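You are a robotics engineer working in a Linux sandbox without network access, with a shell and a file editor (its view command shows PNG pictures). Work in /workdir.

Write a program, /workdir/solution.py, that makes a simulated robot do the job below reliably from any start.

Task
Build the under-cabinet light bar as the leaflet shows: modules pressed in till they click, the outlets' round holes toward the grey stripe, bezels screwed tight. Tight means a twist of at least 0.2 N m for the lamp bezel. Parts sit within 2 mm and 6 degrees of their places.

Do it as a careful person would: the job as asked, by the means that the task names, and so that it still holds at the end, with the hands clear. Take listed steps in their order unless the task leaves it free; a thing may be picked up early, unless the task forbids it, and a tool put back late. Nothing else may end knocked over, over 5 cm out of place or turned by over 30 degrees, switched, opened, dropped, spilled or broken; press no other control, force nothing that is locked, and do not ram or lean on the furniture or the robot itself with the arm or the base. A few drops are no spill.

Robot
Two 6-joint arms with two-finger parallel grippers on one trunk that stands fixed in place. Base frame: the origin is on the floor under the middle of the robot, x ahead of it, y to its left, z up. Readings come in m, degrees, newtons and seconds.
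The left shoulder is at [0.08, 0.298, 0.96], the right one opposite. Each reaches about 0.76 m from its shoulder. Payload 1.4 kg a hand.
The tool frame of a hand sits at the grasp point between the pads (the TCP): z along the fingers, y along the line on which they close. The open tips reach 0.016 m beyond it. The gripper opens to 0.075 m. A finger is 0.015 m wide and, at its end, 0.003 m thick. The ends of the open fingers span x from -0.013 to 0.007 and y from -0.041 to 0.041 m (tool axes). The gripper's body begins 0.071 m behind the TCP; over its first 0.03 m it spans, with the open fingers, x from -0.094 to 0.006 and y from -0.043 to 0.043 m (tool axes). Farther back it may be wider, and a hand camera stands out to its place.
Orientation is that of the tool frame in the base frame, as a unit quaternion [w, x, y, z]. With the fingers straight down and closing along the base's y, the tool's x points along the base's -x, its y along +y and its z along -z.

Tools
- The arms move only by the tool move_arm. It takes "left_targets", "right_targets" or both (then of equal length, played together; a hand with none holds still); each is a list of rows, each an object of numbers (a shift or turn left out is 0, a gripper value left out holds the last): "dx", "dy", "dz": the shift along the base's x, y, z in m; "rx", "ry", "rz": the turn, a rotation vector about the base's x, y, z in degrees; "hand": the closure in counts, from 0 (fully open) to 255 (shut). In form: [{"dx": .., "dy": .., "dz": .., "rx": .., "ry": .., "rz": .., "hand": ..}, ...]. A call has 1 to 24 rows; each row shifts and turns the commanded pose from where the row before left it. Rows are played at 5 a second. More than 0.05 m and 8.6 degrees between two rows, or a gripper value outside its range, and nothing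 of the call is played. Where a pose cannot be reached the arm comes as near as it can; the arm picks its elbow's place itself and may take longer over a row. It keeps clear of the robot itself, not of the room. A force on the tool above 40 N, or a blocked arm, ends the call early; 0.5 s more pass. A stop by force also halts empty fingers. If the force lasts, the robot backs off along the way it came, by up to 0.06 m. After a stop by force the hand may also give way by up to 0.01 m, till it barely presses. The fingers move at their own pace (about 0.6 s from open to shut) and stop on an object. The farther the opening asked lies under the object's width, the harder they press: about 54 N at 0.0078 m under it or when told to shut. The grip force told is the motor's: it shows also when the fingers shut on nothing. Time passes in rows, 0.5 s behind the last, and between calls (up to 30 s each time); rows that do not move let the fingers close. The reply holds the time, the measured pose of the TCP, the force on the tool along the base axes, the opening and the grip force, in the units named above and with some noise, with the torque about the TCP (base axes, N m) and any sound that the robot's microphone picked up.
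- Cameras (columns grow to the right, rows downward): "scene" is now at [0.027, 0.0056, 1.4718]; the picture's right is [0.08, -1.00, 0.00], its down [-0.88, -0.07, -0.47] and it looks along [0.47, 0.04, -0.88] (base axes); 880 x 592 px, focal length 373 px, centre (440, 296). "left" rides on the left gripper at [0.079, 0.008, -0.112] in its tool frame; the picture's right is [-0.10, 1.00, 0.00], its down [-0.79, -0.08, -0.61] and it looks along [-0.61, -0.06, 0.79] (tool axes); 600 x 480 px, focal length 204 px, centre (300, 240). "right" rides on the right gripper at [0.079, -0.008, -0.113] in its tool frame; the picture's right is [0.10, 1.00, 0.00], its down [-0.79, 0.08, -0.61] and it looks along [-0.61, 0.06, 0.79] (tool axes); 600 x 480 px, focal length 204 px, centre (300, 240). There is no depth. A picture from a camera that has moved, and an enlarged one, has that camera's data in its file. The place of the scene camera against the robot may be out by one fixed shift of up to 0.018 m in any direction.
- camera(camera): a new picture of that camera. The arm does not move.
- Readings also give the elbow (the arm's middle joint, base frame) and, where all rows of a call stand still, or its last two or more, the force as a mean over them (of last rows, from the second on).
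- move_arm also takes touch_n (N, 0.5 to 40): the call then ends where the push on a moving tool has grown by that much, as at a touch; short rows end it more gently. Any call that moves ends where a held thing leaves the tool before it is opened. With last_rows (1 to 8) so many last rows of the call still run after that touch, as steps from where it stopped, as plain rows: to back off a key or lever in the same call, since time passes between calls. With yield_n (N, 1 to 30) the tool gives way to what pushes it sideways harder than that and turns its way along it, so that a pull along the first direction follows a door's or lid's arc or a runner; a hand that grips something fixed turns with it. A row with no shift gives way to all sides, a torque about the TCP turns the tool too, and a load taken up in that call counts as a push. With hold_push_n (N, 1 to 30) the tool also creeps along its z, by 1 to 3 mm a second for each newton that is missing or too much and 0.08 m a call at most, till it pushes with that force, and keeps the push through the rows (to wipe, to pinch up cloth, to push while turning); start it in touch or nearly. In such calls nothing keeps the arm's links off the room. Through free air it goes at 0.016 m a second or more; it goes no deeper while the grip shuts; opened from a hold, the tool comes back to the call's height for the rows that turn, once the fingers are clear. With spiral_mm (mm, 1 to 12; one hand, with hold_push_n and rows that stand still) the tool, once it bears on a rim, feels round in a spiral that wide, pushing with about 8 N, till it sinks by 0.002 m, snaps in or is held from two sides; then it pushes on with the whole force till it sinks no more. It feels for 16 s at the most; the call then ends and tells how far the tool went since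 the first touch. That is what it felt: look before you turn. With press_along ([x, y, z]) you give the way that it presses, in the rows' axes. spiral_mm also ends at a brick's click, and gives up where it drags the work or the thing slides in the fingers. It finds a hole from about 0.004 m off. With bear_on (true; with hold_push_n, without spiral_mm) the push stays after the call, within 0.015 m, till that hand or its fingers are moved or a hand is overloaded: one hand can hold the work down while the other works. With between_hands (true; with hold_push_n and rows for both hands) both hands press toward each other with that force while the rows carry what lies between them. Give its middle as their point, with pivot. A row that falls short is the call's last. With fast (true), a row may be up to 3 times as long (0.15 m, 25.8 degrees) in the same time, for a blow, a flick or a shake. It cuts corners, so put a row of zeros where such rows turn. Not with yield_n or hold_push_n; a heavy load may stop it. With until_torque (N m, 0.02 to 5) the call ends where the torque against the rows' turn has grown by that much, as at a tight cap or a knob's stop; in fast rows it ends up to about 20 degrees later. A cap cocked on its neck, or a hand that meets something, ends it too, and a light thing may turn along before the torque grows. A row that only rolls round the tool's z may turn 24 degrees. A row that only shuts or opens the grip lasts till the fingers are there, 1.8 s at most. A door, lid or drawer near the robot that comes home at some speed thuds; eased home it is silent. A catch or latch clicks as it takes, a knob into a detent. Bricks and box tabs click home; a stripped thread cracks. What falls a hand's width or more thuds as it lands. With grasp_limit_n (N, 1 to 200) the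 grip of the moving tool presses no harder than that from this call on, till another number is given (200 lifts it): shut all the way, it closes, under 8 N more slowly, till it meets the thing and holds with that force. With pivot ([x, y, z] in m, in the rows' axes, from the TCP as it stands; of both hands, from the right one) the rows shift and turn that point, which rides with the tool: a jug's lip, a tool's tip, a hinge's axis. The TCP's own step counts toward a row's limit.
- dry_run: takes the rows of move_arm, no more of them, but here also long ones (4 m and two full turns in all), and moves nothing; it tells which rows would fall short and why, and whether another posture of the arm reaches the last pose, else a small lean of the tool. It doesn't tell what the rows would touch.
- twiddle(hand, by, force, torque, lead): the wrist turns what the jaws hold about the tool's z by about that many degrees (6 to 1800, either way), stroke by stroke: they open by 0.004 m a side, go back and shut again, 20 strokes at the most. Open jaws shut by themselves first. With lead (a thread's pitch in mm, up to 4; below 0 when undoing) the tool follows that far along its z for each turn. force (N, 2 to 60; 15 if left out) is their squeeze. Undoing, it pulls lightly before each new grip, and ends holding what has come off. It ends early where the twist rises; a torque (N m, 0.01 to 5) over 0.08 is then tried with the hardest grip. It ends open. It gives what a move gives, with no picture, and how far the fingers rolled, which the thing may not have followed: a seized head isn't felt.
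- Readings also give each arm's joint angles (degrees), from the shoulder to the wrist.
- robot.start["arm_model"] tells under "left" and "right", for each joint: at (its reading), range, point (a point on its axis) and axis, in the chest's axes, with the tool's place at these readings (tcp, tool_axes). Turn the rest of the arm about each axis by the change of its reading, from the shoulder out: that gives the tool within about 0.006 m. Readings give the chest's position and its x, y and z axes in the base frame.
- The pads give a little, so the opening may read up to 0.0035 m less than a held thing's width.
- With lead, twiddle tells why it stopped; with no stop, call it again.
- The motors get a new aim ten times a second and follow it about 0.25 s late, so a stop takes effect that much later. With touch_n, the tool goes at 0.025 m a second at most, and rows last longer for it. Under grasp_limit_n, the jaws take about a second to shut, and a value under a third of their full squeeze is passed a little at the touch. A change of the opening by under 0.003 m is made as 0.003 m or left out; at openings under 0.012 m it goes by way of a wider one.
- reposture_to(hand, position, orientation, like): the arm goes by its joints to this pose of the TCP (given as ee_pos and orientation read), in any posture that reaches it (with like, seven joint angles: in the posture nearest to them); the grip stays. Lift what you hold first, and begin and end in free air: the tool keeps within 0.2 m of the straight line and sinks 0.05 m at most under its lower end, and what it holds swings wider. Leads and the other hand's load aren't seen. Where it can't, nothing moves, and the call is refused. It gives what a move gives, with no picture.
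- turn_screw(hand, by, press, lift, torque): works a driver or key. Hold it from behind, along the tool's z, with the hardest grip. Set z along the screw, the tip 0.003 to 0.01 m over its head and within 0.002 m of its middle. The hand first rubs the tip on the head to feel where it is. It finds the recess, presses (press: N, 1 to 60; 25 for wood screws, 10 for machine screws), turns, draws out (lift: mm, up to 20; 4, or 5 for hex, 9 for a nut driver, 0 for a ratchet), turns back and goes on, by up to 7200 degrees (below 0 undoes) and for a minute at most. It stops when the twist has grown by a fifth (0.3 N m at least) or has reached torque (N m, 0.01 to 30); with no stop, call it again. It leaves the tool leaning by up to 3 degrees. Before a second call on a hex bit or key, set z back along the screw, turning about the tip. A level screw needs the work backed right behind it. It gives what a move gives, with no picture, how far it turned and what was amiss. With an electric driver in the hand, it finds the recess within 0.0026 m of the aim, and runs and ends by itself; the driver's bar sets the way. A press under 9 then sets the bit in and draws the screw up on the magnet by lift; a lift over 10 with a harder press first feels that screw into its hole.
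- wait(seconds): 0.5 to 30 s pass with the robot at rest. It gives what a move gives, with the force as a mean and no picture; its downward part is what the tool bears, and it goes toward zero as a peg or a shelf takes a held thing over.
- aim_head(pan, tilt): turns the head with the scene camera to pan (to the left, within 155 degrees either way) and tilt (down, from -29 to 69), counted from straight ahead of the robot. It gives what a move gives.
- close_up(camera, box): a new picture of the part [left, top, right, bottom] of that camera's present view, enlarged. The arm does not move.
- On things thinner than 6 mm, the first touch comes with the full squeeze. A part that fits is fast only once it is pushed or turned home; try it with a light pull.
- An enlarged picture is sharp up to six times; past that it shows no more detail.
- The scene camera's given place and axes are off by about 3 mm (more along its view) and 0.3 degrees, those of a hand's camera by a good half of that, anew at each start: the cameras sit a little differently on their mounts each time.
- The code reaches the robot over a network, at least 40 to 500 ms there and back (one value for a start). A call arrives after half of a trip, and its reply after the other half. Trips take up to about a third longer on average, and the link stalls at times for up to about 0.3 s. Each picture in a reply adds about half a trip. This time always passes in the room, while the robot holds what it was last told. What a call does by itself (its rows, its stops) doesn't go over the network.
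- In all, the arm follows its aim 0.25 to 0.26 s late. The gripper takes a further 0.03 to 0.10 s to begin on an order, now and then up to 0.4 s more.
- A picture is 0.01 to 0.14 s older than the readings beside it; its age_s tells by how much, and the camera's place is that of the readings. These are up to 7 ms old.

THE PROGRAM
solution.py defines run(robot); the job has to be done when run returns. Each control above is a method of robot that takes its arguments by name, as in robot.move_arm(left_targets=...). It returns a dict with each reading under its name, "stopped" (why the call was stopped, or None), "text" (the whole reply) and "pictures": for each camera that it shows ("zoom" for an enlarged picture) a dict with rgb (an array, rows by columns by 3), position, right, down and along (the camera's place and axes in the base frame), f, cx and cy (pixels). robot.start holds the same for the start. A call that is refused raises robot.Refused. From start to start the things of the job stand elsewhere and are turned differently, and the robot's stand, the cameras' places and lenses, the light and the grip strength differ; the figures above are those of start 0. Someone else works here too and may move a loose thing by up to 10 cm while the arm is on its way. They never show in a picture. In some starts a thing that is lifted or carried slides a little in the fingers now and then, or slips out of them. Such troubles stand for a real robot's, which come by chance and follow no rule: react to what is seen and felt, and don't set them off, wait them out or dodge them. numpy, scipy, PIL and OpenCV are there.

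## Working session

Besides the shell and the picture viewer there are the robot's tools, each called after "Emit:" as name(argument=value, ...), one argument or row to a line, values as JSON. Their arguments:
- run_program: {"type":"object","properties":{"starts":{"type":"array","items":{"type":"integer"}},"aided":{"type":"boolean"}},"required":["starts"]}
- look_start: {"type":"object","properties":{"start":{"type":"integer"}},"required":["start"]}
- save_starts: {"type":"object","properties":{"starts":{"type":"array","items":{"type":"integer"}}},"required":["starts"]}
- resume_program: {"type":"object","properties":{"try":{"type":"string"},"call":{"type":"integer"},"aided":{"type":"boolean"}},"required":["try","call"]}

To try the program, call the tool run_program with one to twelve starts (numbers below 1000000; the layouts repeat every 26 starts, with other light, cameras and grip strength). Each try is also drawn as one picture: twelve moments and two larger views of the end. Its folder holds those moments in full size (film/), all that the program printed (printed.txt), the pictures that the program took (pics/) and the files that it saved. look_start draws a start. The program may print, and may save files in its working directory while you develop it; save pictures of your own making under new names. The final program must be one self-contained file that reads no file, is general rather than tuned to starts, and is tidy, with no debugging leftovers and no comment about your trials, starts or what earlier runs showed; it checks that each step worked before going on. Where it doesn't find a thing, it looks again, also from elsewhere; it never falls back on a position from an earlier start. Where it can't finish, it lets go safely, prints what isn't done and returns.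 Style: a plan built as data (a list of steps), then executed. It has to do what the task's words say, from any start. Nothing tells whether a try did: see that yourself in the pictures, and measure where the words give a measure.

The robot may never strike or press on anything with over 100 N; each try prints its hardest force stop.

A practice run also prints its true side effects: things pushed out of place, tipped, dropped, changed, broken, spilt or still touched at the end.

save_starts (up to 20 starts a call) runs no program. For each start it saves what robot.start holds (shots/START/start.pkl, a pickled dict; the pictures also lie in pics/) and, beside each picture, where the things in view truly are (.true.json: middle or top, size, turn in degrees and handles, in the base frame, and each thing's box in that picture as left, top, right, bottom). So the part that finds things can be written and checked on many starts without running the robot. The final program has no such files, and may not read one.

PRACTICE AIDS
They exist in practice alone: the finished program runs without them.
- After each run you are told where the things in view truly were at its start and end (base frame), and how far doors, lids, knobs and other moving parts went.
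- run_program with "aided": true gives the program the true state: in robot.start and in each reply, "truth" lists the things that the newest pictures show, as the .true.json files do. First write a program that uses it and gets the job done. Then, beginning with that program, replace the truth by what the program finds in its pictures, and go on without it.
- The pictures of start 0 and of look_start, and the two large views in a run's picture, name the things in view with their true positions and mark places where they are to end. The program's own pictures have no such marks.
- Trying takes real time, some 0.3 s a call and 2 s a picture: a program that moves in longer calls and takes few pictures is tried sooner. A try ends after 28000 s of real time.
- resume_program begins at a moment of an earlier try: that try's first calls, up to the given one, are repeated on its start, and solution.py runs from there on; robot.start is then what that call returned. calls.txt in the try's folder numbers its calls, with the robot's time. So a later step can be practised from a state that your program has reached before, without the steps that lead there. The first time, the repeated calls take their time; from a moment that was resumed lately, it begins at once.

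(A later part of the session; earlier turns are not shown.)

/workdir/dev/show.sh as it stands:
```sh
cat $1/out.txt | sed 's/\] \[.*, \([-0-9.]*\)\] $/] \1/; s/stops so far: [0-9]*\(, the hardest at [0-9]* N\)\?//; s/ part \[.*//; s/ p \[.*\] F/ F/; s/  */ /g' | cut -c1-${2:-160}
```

Emit:
run_program(
  starts=[21,47,73,62],
  aided=true,
)

```text
start 21: the program ran to its end; ended at 174 s after 118 calls; force stops 0; side effects: none; picture: runs/050_start21/film.png
truly, at the start (base frame, m): reflector middle [0.482, 0.122, 0.746], turned -116.0 degrees; frosted lens middle [0.728, 0.101, 0.746], turned 33.0 degrees; reflector middle [0.46, 0.04, 0.746], turned 17.0 degrees; frosted lens middle [0.482, -0.306, 0.746], turned -36.0 degrees; reflector middle [0.466, -0.12, 0.746], turned 135.0 degrees; frosted lens middle [0.481, -0.21, 0.746], turned -40.0 degrees; end cover middle [0.781, -0.27, 0.755], turned -109.0 degrees; end cover middle [0.374, 0.065, 0.755], turned -121.0 degrees; lamp module middle [0.774, 0.264, 0.75], turned 94.0 degrees; lamp bezel middle [0.743, -0.076, 0.759], turned 4.0 degrees; lamp module middle [0.507, 0.217, 0.75], turned -33.0 degrees; lamp bezel middle [0.426, 0.211, 0.759], turned 156.0 degrees; lamp module middle [0.542, 0.292, 0.75], turned 138.0 degrees; lamp bezel middle [0.747, 0.009, 0.759], turned 1.0 degrees; outlet module middle [0.362, -0.198, 0.756], turned -92.0 degrees; outlet module middle [0.436, -0.043, 0.756], turned 135.0 degrees
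truly, at the end (base frame, m): reflector middle [0.482, 0.122, 0.746], turned -116.0 degrees; frosted lens middle [0.728, 0.101, 0.746], turned 33.0 degrees; reflector middle [0.46, 0.04, 0.746], turned 17.0 degrees; frosted lens middle [0.482, -0.306, 0.746], turned -36.0 degrees; reflector middle [0.466, -0.12, 0.746], turned 135.0 degrees; frosted lens middle [0.481, -0.21, 0.746], turned -40.0 degrees; end cover middle [0.781, -0.27, 0.755], turned -109.0 degrees; end cover middle [0.374, 0.065, 0.755], turned -121.0 degrees; lamp module middle [0.774, 0.264, 0.75], turned 94.0 degrees; lamp bezel middle [0.743, -0.076, 0.759], turned 4.0 degrees; lamp module middle [0.507, 0.217, 0.75], turned -33.0 degrees; lamp bezel middle [0.426, 0.211, 0.759], turned 156.0 degrees; lamp module middle [0.542, 0.292, 0.75], turned 138.0 degrees; lamp bezel middle [0.747, 0.009, 0.759], turned 1.0 degrees; outlet module middle [0.362, -0.198, 0.756], turned -92.0 degrees; outlet module middle [0.436, -0.043, 0.756], turned 135.0 degrees

start 47: the program ran to its end; ended at 280 s after 182 calls; force stops 0; side effects: none; picture: runs/050_start47/film.png
truly, at the start (base frame, m): reflector middle [0.482, 0.122, 0.746], turned -116.0 degrees; frosted lens middle [0.728, 0.101, 0.746], turned 33.0 degrees; reflector middle [0.46, 0.04, 0.746], turned 17.0 degrees; frosted lens middle [0.482, -0.306, 0.746], turned -36.0 degrees; reflector middle [0.466, -0.12, 0.746], turned 135.0 degrees; frosted lens middle [0.481, -0.21, 0.746], turned -40.0 degrees; end cover middle [0.781, -0.271, 0.755], turned -109.0 degrees; end cover middle [0.374, 0.065, 0.755], turned -121.0 degrees; lamp module middle [0.774, 0.263, 0.75], turned 94.0 degrees; lamp bezel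 middle [0.743, -0.076, 0.759], turned 4.0 degrees; lamp module middle [0.507, 0.217, 0.75], turned -33.0 degrees; lamp bezel middle [0.426, 0.211, 0.759], turned 156.0 degrees; lamp module middle [0.542, 0.292, 0.75], turned 138.0 degrees; lamp bezel middle [0.747, 0.009, 0.759], turned 1.0 degrees; outlet module middle [0.362, -0.198, 0.756], turned -92.0 degrees; outlet module middle [0.436, -0.043, 0.756], turned 135.0 degrees
truly, at the end (base frame, m): reflector middle [0.482, 0.122, 0.746], turned -116.0 degrees; frosted lens middle [0.728, 0.101, 0.746], turned 33.0 degrees; reflector middle [0.46, 0.04, 0.746], turned 17.0 degrees; frosted lens middle [0.482, -0.306, 0.746], turned -36.0 degrees; reflector middle [0.466, -0.12, 0.746], turned 135.0 degrees; frosted lens middle [0.481, -0.21, 0.746], turned -40.0 degrees; end cover middle [0.781, -0.271, 0.755], turned -109.0 degrees; end cover middle [0.374, 0.065, 0.755], turned -121.0 degrees; lamp module middle [0.774, 0.263, 0.75], turned 94.0 degrees; lamp bezel middle [0.743, -0.076, 0.759], turned 4.0 degrees; lamp module middle [0.507, 0.217, 0.75], turned -33.0 degrees; lamp bezel middle [0.426, 0.211, 0.759], turned 156.0 degrees; lamp module middle [0.542, 0.292, 0.75], turned 138.0 degrees; lamp bezel middle [0.747, 0.009, 0.759], turned 1.0 degrees; outlet module middle [0.362, -0.198, 0.756], turned -92.0 degrees; outlet module middle [0.436, -0.043, 0.756], turned 135.0 degrees

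start 73: the program ran to its end; ended at 195 s after 118 calls; force stops 0; side effects: none; picture: runs/050_start73/film.png
truly, at the start (base frame, m): reflector middle [0.482, 0.122, 0.746], turned -116.0 degrees; frosted lens middle [0.728, 0.101, 0.746], turned 33.0 degrees; reflector middle [0.46, 0.04, 0.746], turned 17.0 degrees; frosted lens middle [0.482, -0.306, 0.746], turned -36.0 degrees; reflector middle [0.466, -0.12, 0.746], turned 135.0 degrees; frosted lens middle [0.481, -0.21, 0.746], turned -40.0 degrees; end cover middle [0.781, -0.271, 0.755], turned -109.0 degrees; end cover middle [0.374, 0.065, 0.755], turned -121.0 degrees; lamp module middle [0.774, 0.263, 0.75], turned 94.0 degrees; lamp bezel middle [0.743, -0.076, 0.759], turned 4.0 degrees; lamp module middle [0.507, 0.217, 0.75], turned -33.0 degrees; lamp bezel middle [0.426, 0.211, 0.759], turned 156.0 degrees; lamp module middle [0.542, 0.292, 0.75], turned 138.0 degrees; lamp bezel middle [0.747, 0.009, 0.759], turned 1.0 degrees; outlet module middle [0.362, -0.198, 0.756], turned -92.0 degrees; outlet module middle [0.436, -0.043, 0.756], turned 135.0 degrees
truly, at the end (base frame, m): reflector middle [0.482, 0.122, 0.746], turned -116.0 degrees; frosted lens middle [0.728, 0.101, 0.746], turned 33.0 degrees; reflector middle [0.46, 0.04, 0.746], turned 17.0 degrees; frosted lens middle [0.482, -0.306, 0.746], turned -36.0 degrees; reflector middle [0.466, -0.12, 0.746], turned 135.0 degrees; frosted lens middle [0.481, -0.21, 0.746], turned -40.0 degrees; end cover middle [0.781, -0.271, 0.755], turned -109.0 degrees; end cover middle [0.374, 0.065, 0.755], turned -121.0 degrees; lamp module middle [0.774, 0.263, 0.75], turned 94.0 degrees; lamp bezel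 middle [0.743, -0.076, 0.759], turned 4.0 degrees; lamp module middle [0.507, 0.217, 0.75], turned -33.0 degrees; lamp bezel middle [0.426, 0.211, 0.759], turned 156.0 degrees; lamp module middle [0.542, 0.292, 0.75], turned 138.0 degrees; lamp bezel middle [0.747, 0.009, 0.759], turned 1.0 degrees; outlet module middle [0.362, -0.198, 0.756], turned -92.0 degrees; outlet module middle [0.436, -0.043, 0.756], turned 135.0 degrees

start 62: the program ran to its end; ended at 205 s after 141 calls; force stops 0; side effects: none; picture: runs/050_start62/film.png
truly, at the start (base frame, m): reflector middle [0.455, -0.077, 0.746], turned 36.0 degrees; frosted lens middle [0.679, -0.235, 0.746], turned 166.0 degrees; reflector middle [0.443, 0.024, 0.746], turned -179.0 degrees; frosted lens middle [0.376, -0.152, 0.746], turned -19.0 degrees; reflector middle [0.467, -0.24, 0.746], turned -130.0 degrees; frosted lens middle [0.458, -0.164, 0.746], turned -80.0 degrees; end cover middle [0.464, -0.347, 0.755], turned 137.0 degrees; end cover middle [0.353, 0.188, 0.755], turned -35.0 degrees; lamp module middle [0.433, 0.22, 0.75], turned -37.0 degrees; lamp bezel middle [0.764, 0.196, 0.759], turned -109.0 degrees; lamp module middle [0.328, 0.061, 0.75], turned 130.0 degrees; lamp bezel middle [0.674, 0.088, 0.759], turned -80.0 degrees; lamp module middle [0.409, 0.368, 0.75], turned 167.0 degrees; lamp bezel middle [0.679, -0.004, 0.759], turned -75.0 degrees; outlet module middle [0.687, -0.093, 0.756], turned -111.0 degrees; outlet module middle [0.477, 0.096, 0.756], turned 141.0 degrees
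truly, at the end (base frame, m): reflector middle [0.455, -0.077, 0.746], turned 36.0 degrees; frosted lens middle [0.679, -0.235, 0.746], turned 166.0 degrees; reflector middle [0.443, 0.024, 0.746], turned -179.0 degrees; frosted lens middle [0.376, -0.152, 0.746], turned -19.0 degrees; reflector middle [0.467, -0.24, 0.746], turned -130.0 degrees; frosted lens middle [0.458, -0.164, 0.746], turned -80.0 degrees; end cover middle [0.464, -0.347, 0.755], turned 137.0 degrees; end cover middle [0.353, 0.188, 0.755], turned -35.0 degrees; lamp module middle [0.433, 0.22, 0.75], turned -37.0 degrees; lamp bezel middle [0.764, 0.196, 0.759], turned -109.0 degrees; lamp module middle [0.328, 0.061, 0.75], turned 130.0 degrees; lamp bezel middle [0.674, 0.088, 0.759], turned -80.0 degrees; lamp module middle [0.409, 0.368, 0.75], turned 167.0 degrees; lamp bezel middle [0.679, -0.004, 0.759], turned -75.0 degrees; outlet module middle [0.687, -0.093, 0.756], turned -111.0 degrees; outlet module middle [0.575, 0.032, 0.768], turned -90.0 degrees
```

```bash
cd /workdir; for s in 21 47 73 62; do echo "#### $s"; grep -E "PULSE|STATIC|\*\*|CKPT|Trace|Error|: the|tips on|in\?|sits|   T " runs/050_start$s/out.txt | sed 's/the commanded pose is now the measured one//' | cut -c1-235; done
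```

```text
#### 21
  30 CKPT 0 t=36
  86   in? [-0.9  0.4  8.9 -0.6 -0.1  0.7]
  87   ** heard: snap
  90   in? [-1.   0.3  0.3  0.2 -0.1  1.3]
  95   sits [-0.1  0.2 -0.2  0.2  1.1  0.8]
  95 CKPT 1 t=138
 103   tips on [180  45] [-1.2  0.6  0. ]
 104 PULSE 12 0.1 True nominal 95 mm 14.3 deg lead 58 mm 7.9 deg [-0.1  3.5  1.4  2.9 -0.9 -0. ] q [27.9 67.  37.  39.7 18.7 22.5] F [-5.4, -3.0, 6.8] [ 1.5  0.8 -0.4  0.   0.3 -0.1] clicks 1
 105 PULSE 16 0.1 True nominal 126 mm 19.0 deg lead 58 mm 7.8 deg [-0.1  3.4  1.7  2.6 -1.2  0.1] q [27.9 67.1 36.7 40.  19.  22.4] F [-5.6, -1.9, 7.7] [ 1.2 -0.3 -0.   0.3  0.3 -0.3] clicks 1
 106 PULSE 20 0.1 True nominal 156 mm 23.8 deg lead 58 mm 7.9 deg [-0.2  3.4  1.7  2.8 -1.3  0. ] q [28.  67.1 36.7 39.9 19.1 22.4] F [-5.0, -3.2, 9.6] [ 1.3  0.5 -0.1  0.3  0.2 -0.3] clicks 1
 107   ** stopped in row 7 (right hand): the arm was blocked (hand on something outside); 
 107 PULSE 24 0.1 False nominal 185 mm 28.5 deg lead 0 mm 0.0 deg [0. 0. 0. 0. 0. 0.] q [28.  67.  37.1 39.5 19.1 22.4] F [1.3, 1.9, 2.9] [ 1.3  0.9 -0.1  0.2  0.  -0.2] clicks 1
 112    T outlet module [0.362, -0.198, 0.756] -92.0 0 {}
 112    T outlet module [0.436, -0.043, 0.756] 135.0 0 {}
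#### 47
  30 CKPT 0 t=38
 114   in? [ 1.8  2.3 21.3  0.3 -0.2 -0.3]
 129   in? [0.5 0.3 9.7 1.3 1.  0.9]
 133   in? [ 1.1  0.2  1.4  0.5 -1.1  0.6]
 133 CKPT held t=202
 134 PULSE 12 0.3 True nominal 79 mm 10.4 deg lead 60 mm 8.3 deg [ 0.   3.6  1.3  3.5 -0.9  0.5] q [28.3 65.  45.1 29.7 20.2 20.3] F [-9.3, -4.6, 6.8] [ 0.3 -0.2  0.2 -0.1  0.  -0.5] clicks 0
 135 PULSE 15 0.3 True nominal 99 mm 13.1 deg lead 61 mm 8.3 deg [ 0.1  3.6  1.4  3.5 -0.9  0.5] q [28.1 65.  45.1 29.7 20.2 20.3] F [-4.0, -2.0, 7.8] [-0.1 -1.3  0.6 -0.   0.  -0.4] clicks 0
 136 PULSE 18 0.3 True nominal 118 mm 15.7 deg lead 61 mm 8.3 deg [-0.1  3.4  1.5  3.4 -1.3  0.4] q [28.4 65.1 44.9 29.8 20.6 20.4] F [-4.0, -1.4, 7.2] [ 0.3  0.3  0.1  0.2 -0.1 -0.5] clicks 0
 137   ** heard: snap
 137 PULSE 21 0.3 True nominal 137 mm 18.3 deg lead 60 mm 8.2 deg [-0.1  3.4  1.5  3.3 -1.3  0.3] q [28.3 65.2 45.  29.9 20.6 20.5] F [-0.4, 0.2, 8.5] [ 1.2 -0.8  0.6  0.3  0.1 -0.4] clicks 1
 138 PULSE 24 0.3 True nominal 156 mm 20.9 deg lead 60 mm 8.4 deg [ 0.   3.4  1.4  3.5 -1.4  0.2] q [28.3 65.2 45.  29.6 20.7 20.6] F [-6.8, -3.3, 8.2] [ 0.8 -1.4  1.1  0.4 -0.1 -0.2] clicks 1
 139   ** stopped in row 7 (right hand): the arm was blocked; 
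 139 PULSE 27 0.3 False nominal 175 mm 23.5 deg lead 0 mm 0.0 deg [0. 0. 0. 0. 0. 0.] q [28.3 65.4 44.7 29.8 20.6 20.7] F [-0.4, 0.2, 4.5] [ 1.6 -0.1  1.5  0.3  0.  -0.2] clicks 1
 140 STATIC 7 0 True nominal 64 mm 9.8 deg lead 76 mm 10.9 deg [-0.1  4.3  1.8  4.8 -1.8  0.4] q [28.3 65.2 45.2 29.8 20.7 20.5] F [-0.6, 0.0, 10.7] [ 2.5 -1.2  0.8  0.5  0.2 -0.5] clicks 1
 141 STATIC 8 0 True nominal 73 mm 11.3 deg lead 85 mm 12.3 deg [ 0.   4.7  2.   5.5 -2.1  0.4] q [28.2 65.1 45.2 29.8 20.7 20.5] F [0.1, 1.0, 13.7] [ 2.1 -2.4  0.9  0.6  0.2 -0.5] clicks 1
 142 STATIC 9 0 True nominal 82 mm 12.7 deg lead 94 mm 13.7 deg [-0.   5.3  2.   6.4 -2.2  0.4] q [28.3 65.  45.5 29.6 20.6 20.5] F [-0.5, 0.1, 12.8] [ 2.6 -1.9  0.6  0.5  0.2 -0.5] clicks 1
 143   ** stopped in row 4 (right hand): the arm was blocked; 
 143 STATIC 10 0 False nominal 91 mm 14.1 deg lead 0 mm 0.0 deg [0. 0. 0. 0. 0. 0.] q [28.3 65.2 44.9 29.5 21.  20.7] F [1.1, 0.5, 2.7] [-0.1 -0.8  1.   0.6 -0.3 -0.2] clicks 1
 144 STATIC 10 0.55 True nominal 46 mm 4.6 deg lead 60 mm 6.0 deg [-0.   4.7  1.1 -0.4 -3.   1.2] q [28.3 65.1 45.3 29.4 20.6 20.7] F [-4.9, -1.3, 13.5] [ 1.5 -0.7  0.9  0.4 -0.1 -0.3] clicks 1
 145 STATIC 12 0.55 True nominal 56 mm 5.6 deg lead 69 mm 6.9 deg [ 0.   5.3  1.6 -0.6 -3.5  1.3] q [28.3 65.3 45.1 29.5 20.6 20.8] F [-9.6, -4.4, 15.1] [ 1.4 -1.   1.6  0.4 -0.1 -0.2] clicks 1
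 146 STATIC 14 0.55 True nominal 65 mm 6.5 deg lead 78 mm 7.8 deg [-0.   6.   1.7 -0.6 -4.   1.6] q [28.3 65.3 45.2 29.4 20.6 20.7] F [-9.0, -3.9, 16.4] [ 1.8 -0.5  1.5  0.4 -0.1 -0.3] clicks 1
 147 STATIC 16 0.55 True nominal 74 mm 7.4 deg lead 87 mm 8.8 deg [ 0.   6.7  1.9 -0.7 -4.5  1.7] q [28.3 65.2 45.3 29.3 20.7 20.8] F [-8.7, -3.5, 18.1] [ 2.1 -0.7  1.5  0.4 -0.1 -0.2] clicks 1
 148 STATIC 18 0.55 True nominal 83 mm 8.4 deg lead 96 mm 9.6 deg [-0.   7.3  2.3 -1.  -5.   1.9] q [28.3 65.3 45.1 29.5 20.6 20.7] F [-12.6, -6.5, 20.1] [ 2.5 -0.4  1.7  0.4  0.  -0.3] clicks 1
 149 STATIC 20 0.55 True nominal 93 mm 9.3 deg lead 105 mm 10.5 deg [ 0.   7.9  2.6 -1.1 -5.5  2.1] q [28.3 65.4 45.1 29.5 20.6 20.7] F [-17.3, -7.6, 23.0] [ 2.7 -0.5  1.9  0.4  0.  -0.3] clicks 1
 150 STATIC 22 0.55 True nominal 102 mm 10.2 deg lead 114 mm 11.5 deg [ 0.   8.6  2.8 -1.1 -6.   2.4] q [28.3 65.4 45.2 29.4 20.6 20.7] F [-17.7, -8.5, 24.4] [ 3.  -0.7  2.2  0.4  0.  -0.3] clicks 1
 151 STATIC 24 0.55 True nominal 111 mm 11.2 deg lead 123 mm 12.4 deg [ 0.   9.3  2.9 -1.2 -6.5  2.5] q [28.3 65.3 45.4 29.3 20.6 20.7] F [-15.2, -6.0, 27.7] [ 3.4 -0.6  2.   0.4  0.  -0.3] clicks 1
 152 STATIC 26 0.55 True nominal 120 mm 12.1 deg lead 131 mm 13.3 deg [ 0.  10.1  2.9 -1.1 -7.   2.7] q [28.3 65.2 45.6 29.1 20.6 20.8] F [-15.8, -6.2, 28.5] [ 3.9 -0.6  1.9  0.4  0.  -0.3] clicks 1
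 153   ** stopped in row 3 (right hand): the arm was blocked; 
 153 STATIC 28 0.55 False nominal 129 mm 13.0 deg lead 0 mm 0.0 deg [0. 0. 0. 0. 0. 0.] q [28.3 65.2 45.4 28.8 20.6 20.8] F [-2.3, 0.4, 4.6] [ 0.9  0.4  1.7  0.2 -0.5 -0.1] clicks 1
 158   sits [ 0.6 -0.  -0.1 -0.1  0.2 -0. ]
 158 CKPT 1 t=242
 167   tips on [180  45] [ 0.9 -0.9 -0.8]
 168 PULSE 12 0.1 True nominal 96 mm 14.3 deg lead 61 mm 8.1 deg [ 0.   3.2  2.4  2.5 -0.9  0.5] q [27.5 67.2 36.7 39.3 18.4 21.6] F [-6.7, -4.0, 8.7] [-0.7 -0.1  0.6  0.1  0.1 -0.6] clicks 1
 169 PULSE 16 0.1 True nominal 127 mm 19.1 deg lead 61 mm 8.1 deg [ 0.   3.3  2.1  2.8 -1.1  0.5] q [27.5 67.1 37.1 39.  18.5 21.7] F [-3.0, -1.0, 8.9] [-0.7 -0.8  0.7  0.2 -0.  -0.5] clicks 1
 170 PULSE 20 0.1 True nominal 157 mm 23.9 deg lead 61 mm 8.0 deg [ 0.1  3.2  2.4  2.5 -1.1  0.5] q [27.4 67.2 36.8 39.4 18.5 21.7] F [-1.5, 0.6, 9.8] [-0.9 -2.   1.2  0.4  0.1 -0.4] clicks 1
 171   ** stopped in row 8 (right hand): the arm was blocked (hand on something outside); 
 171 PULSE 24 0.1 False nominal 186 mm 28.7 deg lead 0 mm 0.0 deg [0. 0. 0. 0. 0. 0.] q [27.5 66.9 37.6 38.4 18.5 21.7] F [2.8, 1.2, 2.6] [-1.1 -1.1  1.1  0.2 -0.3 -0.4] clicks 1
 176    T outlet module [0.362, -0.198, 0.756] -92.0 0 {}
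 176    T outlet module [0.436, -0.043, 0.756] 135.0 0 {}
#### 73
  30 CKPT 0 t=39
  66   in? [-0.8 -0.2  6.8 -1.1  3.1  0.4]
  70   in? [-1.4  0.1  1.1  0.5  0.8 -0. ]
  70 CKPT held t=112
  71 PULSE 12 0.3 True nominal 78 mm 10.1 deg lead 59 mm 8.6 deg [-0.2  3.7  0.6  4.2 -1.6  0.4] q [28.  65.9 42.7 31.8 20.2 21.2] F [-4.7, -2.1, 8.2] [ 0.4 -0.2  0.3  0.4 -0.5 -0.4] clicks 0
  72 PULSE 15 0.3 True nominal 97 mm 12.6 deg lead 59 mm 8.3 deg [-0.2  3.4  1.4  3.5 -1.6  0.4] q [28.  66.2 41.9 32.5 20.2 21.3] F [-6.5, -3.1, 9.0] [ 0.2 -0.   0.5  0.5 -0.3 -0.5] clicks 0
  73 PULSE 18 0.3 True nominal 116 mm 15.1 deg lead 60 mm 8.3 deg [-0.2  3.4  1.5  3.5 -1.6  0.4] q [27.9 66.2 41.9 32.5 20.2 21.3] F [-7.1, -3.1, 9.2] [ 0.1 -0.2  0.5  0.5 -0.3 -0.5] clicks 0
  74   ** heard: snap
  74 PULSE 21 0.3 True nominal 135 mm 17.6 deg lead 58 mm 8.4 deg [-0.1  3.4  1.1  3.8 -1.4  0.2] q [27.9 66.2 42.3 32.2 20.  21.5] F [-8.1, -4.0, 9.4] [ 1.1 -0.6  1.   0.4 -0.2 -0.2] clicks 1
  75 PULSE 24 0.3 True nominal 153 mm 20.2 deg lead 59 mm 8.4 deg [-0.1  3.5  1.1  3.8 -1.4  0.2] q [27.8 66.1 42.3 32.2 20.  21.5] F [-5.8, -2.3, 8.5] [ 1.1 -0.7  1.1  0.4 -0.2 -0.2] clicks 1
  76   ** stopped in row 7 (right hand): the arm was blocked; 
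  76 PULSE 27 0.3 False nominal 172 mm 22.7 deg lead 0 mm 0.0 deg [0. 0. 0. 0. 0. 0.] q [27.9 66.1 42.7 31.8 19.8 21.6] F [-0.2, 1.2, 4.4] [ 1.7  0.5  1.2  0.1 -0.3 -0.1] clicks 1
  77 STATIC 7 0 True nominal 63 mm 9.7 deg lead 76 mm 11.1 deg [-0.1  4.5  1.1  5.5 -1.7  0.3] q [27.9 65.9 42.8 31.9 19.9 21.4] F [-4.8, -2.3, 10.6] [ 1.6 -0.8  0.7  0.3 -0.2 -0.3] clicks 1
  78 STATIC 8 0 True nominal 72 mm 11.1 deg lead 84 mm 12.3 deg [-0.1  4.8  1.7  5.8 -1.9  0.4] q [27.9 66.1 42.5 32.3 19.9 21.3] F [-6.7, -3.8, 10.6] [ 1.8 -0.9  0.8  0.4 -0.1 -0.4] clicks 1
  79 STATIC 9 0 True nominal 81 mm 12.4 deg lead 93 mm 13.6 deg [-0.1  5.1  2.2  6.2 -2.2  0.4] q [27.9 66.2 42.2 32.5 20.  21.2] F [-10.1, -6.4, 12.8] [ 2.1 -0.7  0.8  0.4  0.  -0.6] clicks 1
  80 STATIC 10 0 True nominal 90 mm 13.8 deg lead 101 mm 14.9 deg [-0.1  5.6  2.4  6.8 -2.3  0.3] q [27.9 66.1 42.3 32.6 20.  21.4] F [-8.2, -3.9, 13.1] [ 2.3 -1.1  0.6  0.5  0.1 -0.5] clicks 1
  81   ** stopped in row 4 (right hand): the arm was blocked; 
  81 STATIC 11 0 False nominal 98 mm 15.2 deg lead 0 mm 0.0 deg [0. 0. 0. 0. 0. 0.] q [27.9 66.3 41.8 32.5 20.  21.5] F [-0.1, 0.3, 3.7] [-0.4  0.5  0.7  0.3 -0.3 -0.1] clicks 1
  82 STATIC 10 0.55 True nominal 45 mm 4.2 deg lead 59 mm 5.7 deg [-0.1  4.8  1.  -0.5 -2.6  1.1] q [27.9 66.1 42.4 32.1 19.8 21.6] F [-4.4, -1.8, 13.3] [ 0.7  0.4  0.8  0.1 -0.3 -0.1] clicks 1
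  83 STATIC 12 0.55 True nominal 54 mm 5.1 deg lead 68 mm 6.5 deg [-0.1  5.4  1.3 -0.7 -3.1  1.2] q [27.9 66.2 42.4 32.1 19.8 21.6] F [-8.3, -3.1, 15.7] [ 1.   0.4  1.   0.1 -0.3 -0.1] clicks 1
  84 STATIC 14 0.55 True nominal 63 mm 6.0 deg lead 77 mm 7.4 deg [-0.1  6.2  1.4 -0.8 -3.6  1.4] q [27.9 66.1 42.6 32.  19.8 21.6] F [-8.4, -3.6, 18.0] [ 1.4  0.6  0.9  0.1 -0.3 -0.1] clicks 1
  85 STATIC 16 0.55 True nominal 72 mm 6.8 deg lead 86 mm 8.1 deg [-0.1  6.7  1.9 -1.3 -4.1  1.6] q [27.9 66.2 42.3 32.3 19.8 21.7] F [-11.5, -5.7, 18.3] [ 1.6  1.   0.9  0.1 -0.1 -0.1] clicks 1
  86 STATIC 18 0.55 True nominal 81 mm 7.7 deg lead 94 mm 9.0 deg [-0.1  7.4  2.1 -1.4 -4.5  1.8] q [27.9 66.2 42.4 32.2 19.7 21.7] F [-13.3, -6.4, 20.0] [ 1.8  0.6  1.1  0.1 -0.1 -0.1] clicks 1
  87 STATIC 20 0.55 True nominal 90 mm 8.5 deg lead 103 mm 9.8 deg [-0.   8.2  2.2 -1.5 -5.   2. ] q [27.9 66.2 42.5 32.1 19.7 21.7] F [-12.0, -5.6, 22.5] [ 2.1  0.5  1.1  0.1 -0.1 -0.1] clicks 1
  88 STATIC 22 0.55 True nominal 99 mm 9.4 deg lead 112 mm 10.7 deg [-0.   8.8  2.4 -1.6 -5.4  2.2] q [27.9 66.2 42.6 32.  19.7 21.6] F [-17.6, -7.8, 25.0] [ 2.3  0.4  1.3  0.1 -0.1 -0.1] clicks 1
  89 STATIC 24 0.55 True nominal 108 mm 10.2 deg lead 121 mm 11.4 deg [-0.   9.5  2.7 -2.  -5.8  2.5] q [27.9 66.2 42.5 32.1 19.6 21.6] F [-18.5, -8.0, 26.1] [ 2.6  0.4  1.3  0.1 -0.  -0.2] clicks 1
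  90   ** stopped in row 4 (right hand): the arm was blocked; 
  90 STATIC 26 0.55 False nominal 117 mm 11.1 deg lead 0 mm 0.0 deg [0. 0. 0. 0. 0. 0.] q [27.9 66.3 42.1 32.  20.  21.7] F [-0.4, 0.2, 3.8] [-0.3  1.3  1.1  0.2 -0.5  0.1] clicks 1
  95   sits [ 0.   0.  -0.1 -0.   1.  -0.3]
  95 CKPT 1 t=156
 103   tips on [180  45] [1.1 1.2 1.6]
 104 PULSE 12 0.1 True nominal 96 mm 14.3 deg lead 60 mm 8.5 deg [-0.   3.6  1.3  3.6 -1.   0.2] q [27.6 67.4 36.4 39.2 18.6 22. ] F [-6.1, -2.6, 8.4] [-1.2  0.3  0.1 -0.  -0.3 -0.1] clicks 1
 105 PULSE 16 0.1 True nominal 126 mm 19.0 deg lead 60 mm 8.4 deg [-0.   3.5  1.5  3.4 -1.1  0.2] q [27.6 67.5 36.2 39.4 18.7 21.9] F [-7.4, -3.3, 8.0] [-1.3  0.2  0.3  0.1 -0.3 -0.1] clicks 1
 106 PULSE 20 0.1 True nominal 156 mm 23.8 deg lead 60 mm 8.4 deg [-0.   3.5  1.5  3.4 -1.1  0.2] q [27.6 67.5 36.3 39.4 18.7 21.9] F [-5.7, -3.1, 8.1] [-1.3  0.2  0.2  0.1 -0.3 -0.1] clicks 1
 107   ** stopped in row 8 (right hand): the arm was blocked (hand on something outside); 
 107 PULSE 24 0.1 False nominal 186 mm 28.5 deg lead 0 mm 0.0 deg [0. 0. 0. 0. 0. 0.] q [27.6 67.3 36.8 38.8 18.7 22.1] F [5.3, 2.6, 3.0] [-0.8  0.7  0.4  0.  -0.5  0. ] clicks 1
 112    T outlet module [0.362, -0.198, 0.756] -92.0 0 {}
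 112    T outlet module [0.436, -0.043, 0.756] 135.0 0 {}
#### 62
  30 CKPT 0 t=34
  84   in? [-1.4 -0.5 11.2  1.1 -0.3  0.3]
  88   in? [-1.8 -0.2  1.4  0.7  0.8 -0.5]
  88 CKPT held t=124
  89 PULSE 12 0.15 True nominal 77 mm 11.0 deg lead 53 mm 6.6 deg [-0.1  2.7  2.9  1.2  0.9 -0.6] q [-32.   60.5  50.5  36.7 -23.  -24.4] F [-6.6, 4.7, 6.4] [-1.1 -1.   0.5  0.2  0.6  0.6] clicks 0
  90 PULSE 15 0.15 True nominal 95 mm 13.8 deg lead 53 mm 6.9 deg [ 0.   2.8  2.6  1.5  1.3 -0.4] q [-32.   60.4  50.8  36.3 -23.4 -24.5] F [-1.3, 0.6, 9.5] [-1.1 -0.7  0.4 -0.1  0.3  0.5] clicks 0
  91 PULSE 18 0.15 True nominal 114 mm 16.5 deg lead 54 mm 6.9 deg [-0.1  2.9  2.5  1.6  1.3 -0.4] q [-31.9  60.3  51.   36.3 -23.4 -24.6] F [0.3, -0.9, 10.9] [-1.5  0.4  0.5 -0.2  0.3  0.3] clicks 0
  92 PULSE 21 0.15 True nominal 132 mm 19.2 deg lead 53 mm 7.4 deg [-0.1  3.3  1.4  2.7  1.3 -0.3] q [-31.9  60.   52.1  35.1 -23.4 -24.7] F [-1.6, 0.4, 8.4] [-0.8  0.4  0.7 -0.  -0.1  0.1] clicks 0
  93   ** heard: snap
  93 PULSE 24 0.15 True nominal 150 mm 22.0 deg lead 53 mm 7.6 deg [-0.   3.4  1.1  3.   1.3 -0.3] q [-32.   59.9  52.3  34.8 -23.4 -24.7] F [-2.3, 2.1, 7.0] [-0.8 -0.2  0.5  0.1 -0.2  0. ] clicks 1
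  94 PULSE 27 0.15 True nominal 168 mm 24.7 deg lead 53 mm 7.8 deg [ 0.1  3.5  0.8  3.5  1.4 -0.4] q [-32.1  59.8  52.6  34.3 -23.5 -24.6] F [-5.9, 4.9, 8.6] [-0.7 -0.9  0.5  0.1 -0.5  0.1] clicks 1
  95 STATIC 7 0 True nominal 53 mm 8.3 deg lead 68 mm 10.1 deg [ 0.1  4.3  1.2  4.5  1.8 -0.5] q [-32.1  59.8  52.7  34.4 -23.4 -24.5] F [-4.5, 4.1, 10.8] [-0.2 -0.7  0.3  0.2 -0.4  0.2] clicks 1
  96 STATIC 8 0 True nominal 61 mm 9.5 deg lead 75 mm 11.3 deg [ 0.   4.9  1.2  5.2  2.1 -0.6] q [-32.1  59.7  53.   34.2 -23.4 -24.5] F [-3.7, 2.8, 11.6] [-0.1 -0.3  0.1  0.2 -0.4  0.2] clicks 1
  97 STATIC 9 0 True nominal 68 mm 10.7 deg lead 82 mm 12.4 deg [ 0.1  5.2  1.5  5.7  2.5 -0.5] q [-32.1  59.7  53.   34.3 -23.6 -24.6] F [-2.4, 1.6, 12.2] [ 0.1 -0.1  0.1  0.  -0.4  0.2] clicks 1
  98 STATIC 10 0 True nominal 76 mm 11.9 deg lead 89 mm 13.6 deg [ 0.1  5.7  1.6  6.3  2.7 -0.6] q [-32.1  59.6  53.1  34.2 -23.5 -24.5] F [-1.9, 2.5, 12.4] [ 0.3 -0.1  0.   0.1 -0.4  0.3] clicks 1
  99 STATIC 11 0 True nominal 83 mm 13.1 deg lead 96 mm 14.8 deg [ 0.   6.1  1.6  7.   3.  -0.7] q [-32.1  59.6  53.2  34.1 -23.5 -24.5] F [-0.4, -0.3, 13.9] [ 0.5  0.3  0.1  0.1 -0.4  0.3] clicks 1
 100 STATIC 12 0 True nominal 91 mm 14.3 deg lead 103 mm 15.8 deg [ 0.1  6.4  2.2  7.2  3.3 -0.7] q [-32.1  59.7  52.9  34.5 -23.6 -24.5] F [0.3, 0.7, 14.3] [ 0.7  0.2  0.1 -0.  -0.3  0.3] clicks 1
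 101 STATIC 13 0 True nominal 98 mm 15.5 deg lead 110 mm 16.9 deg [ 0.1  6.7  2.6  7.5  3.6 -0.7] q [-32.1  59.8  52.8  34.7 -23.6 -24.6] F [-5.6, 3.9, 15.0] [ 1.1  0.4  0.3 -0.1 -0.2  0.3] clicks 1
 102 STATIC 14 0 True nominal 105 mm 16.7 deg lead 117 mm 17.9 deg [ 0.1  7.1  2.8  7.9  3.9 -0.8] q [-32.1  59.8  52.8  34.8 -23.6 -24.5] F [-6.8, 3.7, 16.2] [ 1.6  0.9  0.3 -0.2 -0.1  0.5] clicks 1
 103   ** stopped in row 4 (left hand): the arm was blocked (hand on something outside); 
 103 STATIC 15 0 False nominal 113 mm 17.9 deg lead 0 mm 0.0 deg [0. 0. 0. 0. 0. 0.] q [-32.   59.8  52.8  34.1 -23.6 -24.7] F [-0.5, -1.0, 3.0] [-1.6  0.1  0.9  0.1 -0.7 -0.1] clicks 1
 104 STATIC 10 0.55 True nominal 35 mm 3.4 deg lead 49 mm 4.4 deg [ 0.   4.5  0.9 -1.9  3.  -1.4] q [-32.1  60.   52.4  34.3 -23.4 -24.8] F [-10.9, 6.8, 11.6] [-1.4 -2.   0.9  0.3 -0.6 -0.1] clicks 1
 105 STATIC 12 0.55 True nominal 42 mm 4.1 deg lead 56 mm 4.9 deg [-0.   5.   1.2 -2.6  3.5 -1.6] q [-32.   60.1  52.3  34.5 -23.3 -24.8] F [-11.2, 5.9, 15.6] [-1.3 -1.8  1.   0.3 -0.4 -0.1] clicks 1
 106 STATIC 14 0.55 True nominal 49 mm 4.8 deg lead 63 mm 5.5 deg [-0.   5.8  1.2 -3.1  4.2 -1.9] q [-32.1  60.   52.4  34.4 -23.3 -24.8] F [-4.8, 3.1, 16.2] [-1.  -1.7  0.7  0.3 -0.5 -0.1] clicks 1
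 107 STATIC 16 0.55 True nominal 55 mm 5.4 deg lead 70 mm 6.1 deg [-0.1  6.4  1.3 -3.5  4.6 -2.2] q [-32.   59.9  52.6  34.2 -23.2 -24.8] F [-9.6, 5.0, 18.3] [-1.1 -1.5  1.   0.4 -0.5 -0.1] clicks 1
 108 STATIC 18 0.55 True nominal 62 mm 6.1 deg lead 76 mm 6.8 deg [-0.1  7.1  1.3 -3.9  5.2 -2.4] q [-32.   59.9  52.7  34.1 -23.2 -24.8] F [-9.6, 4.7, 20.7] [-0.7 -1.4  0.9  0.5 -0.5 -0.1] clicks 1
 109 STATIC 20 0.55 True nominal 69 mm 6.8 deg lead 83 mm 7.5 deg [-0.1  7.7  1.5 -4.4  5.9 -2.7] q [-32.   59.9  52.7  34.1 -23.2 -24.8] F [-11.2, 6.8, 23.0] [-0.6 -1.5  1.1  0.5 -0.5 -0.1] clicks 1
 110 STATIC 22 0.55 True nominal 76 mm 7.5 deg lead 89 mm 8.0 deg [-0.   8.1  2.1 -5.4  6.5 -2.9] q [-32.1  60.1  52.3  34.5 -23.2 -24.8] F [-15.0, 8.4, 24.6] [-0.3 -1.9  1.1  0.4 -0.3 -0.1] clicks 1
 111 STATIC 24 0.55 True nominal 83 mm 8.2 deg lead 96 mm 8.7 deg [-0.   8.8  2.2 -5.9  7.1 -3.1] q [-32.1  60.1  52.4  34.5 -23.2 -24.8] F [-14.5, 7.8, 27.2] [-0.1 -1.8  1.2  0.4 -0.3 -0.1] clicks 1
 112 STATIC 26 0.55 True nominal 90 mm 8.9 deg lead 103 mm 9.4 deg [-0.   9.4  2.4 -6.4  7.7 -3.4] q [-32.1  60.1  52.4  34.5 -23.2 -24.9] F [-14.9, 8.0, 28.7] [ 0.1 -2.   1.3  0.4 -0.3 -0.1] clicks 1
 113 STATIC 28 0.55 True nominal 96 mm 9.5 deg lead 106 mm 9.9 deg [-0.   9.8  2.4 -6.7  8.2 -3.7] q [-32.1  60.3  52.6  34.2 -23.1 -24.8] F [-16.5, 8.8, 30.4] [ 2.7 -1.8  2.9  0.4 -0.1  0. ] clicks 1
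 119   sits [-0.6 -0.1 -0.2 -0.1 -0.3 -0.3]
 119 CKPT 1 t=172
 126   tips on [180  36] [-0.7  0.1  4.4]
 127 PULSE 12 0.1 True nominal 75 mm 10.8 deg lead 52 mm 6.4 deg [-0.1  3.4  2.4  0.5  0.9  0.1] q [-30.8  64.9  36.5  52.1 -20.1 -26.2] F [-5.6, 3.5, 9.6] [-1.9  1.1 -3.  -0.1  0.5 -0.1] clicks 1
 128 PULSE 16 0.1 True nominal 100 mm 14.5 deg lead 53 mm 6.3 deg [0.  3.1 3.  0.1 1.1 0.1] q [-31.   65.2  35.9  52.5 -20.3 -26.2] F [-9.8, 6.5, 8.3] [-2.1 -0.1 -3.4 -0.2  0.5 -0. ] clicks 1
 129 PULSE 20 0.1 True nominal 124 mm 18.1 deg lead 53 mm 6.3 deg [0.1 3.2 2.8 0.2 1.1 0. ] q [-31.   65.1  36.1  52.4 -20.3 -26.1] F [-9.2, 6.4, 8.3] [-1.6 -0.7 -3.6 -0.2  0.5  0.1] clicks 1
 130 PULSE 24 0.1 True nominal 147 mm 21.7 deg lead 53 mm 6.2 deg [-0.1  3.2  2.9  0.   1.   0.1] q [-30.9  65.1  36.   52.6 -20.2 -26.2] F [-4.4, 1.9, 10.9] [-1.8  0.4 -3.4 -0.2  0.6 -0. ] clicks 1
 135    T outlet module [0.687, -0.093, 0.756] -111.0 0 {}
 135    T outlet module [0.575, 0.032, 0.768] -90.0 0 {}
```

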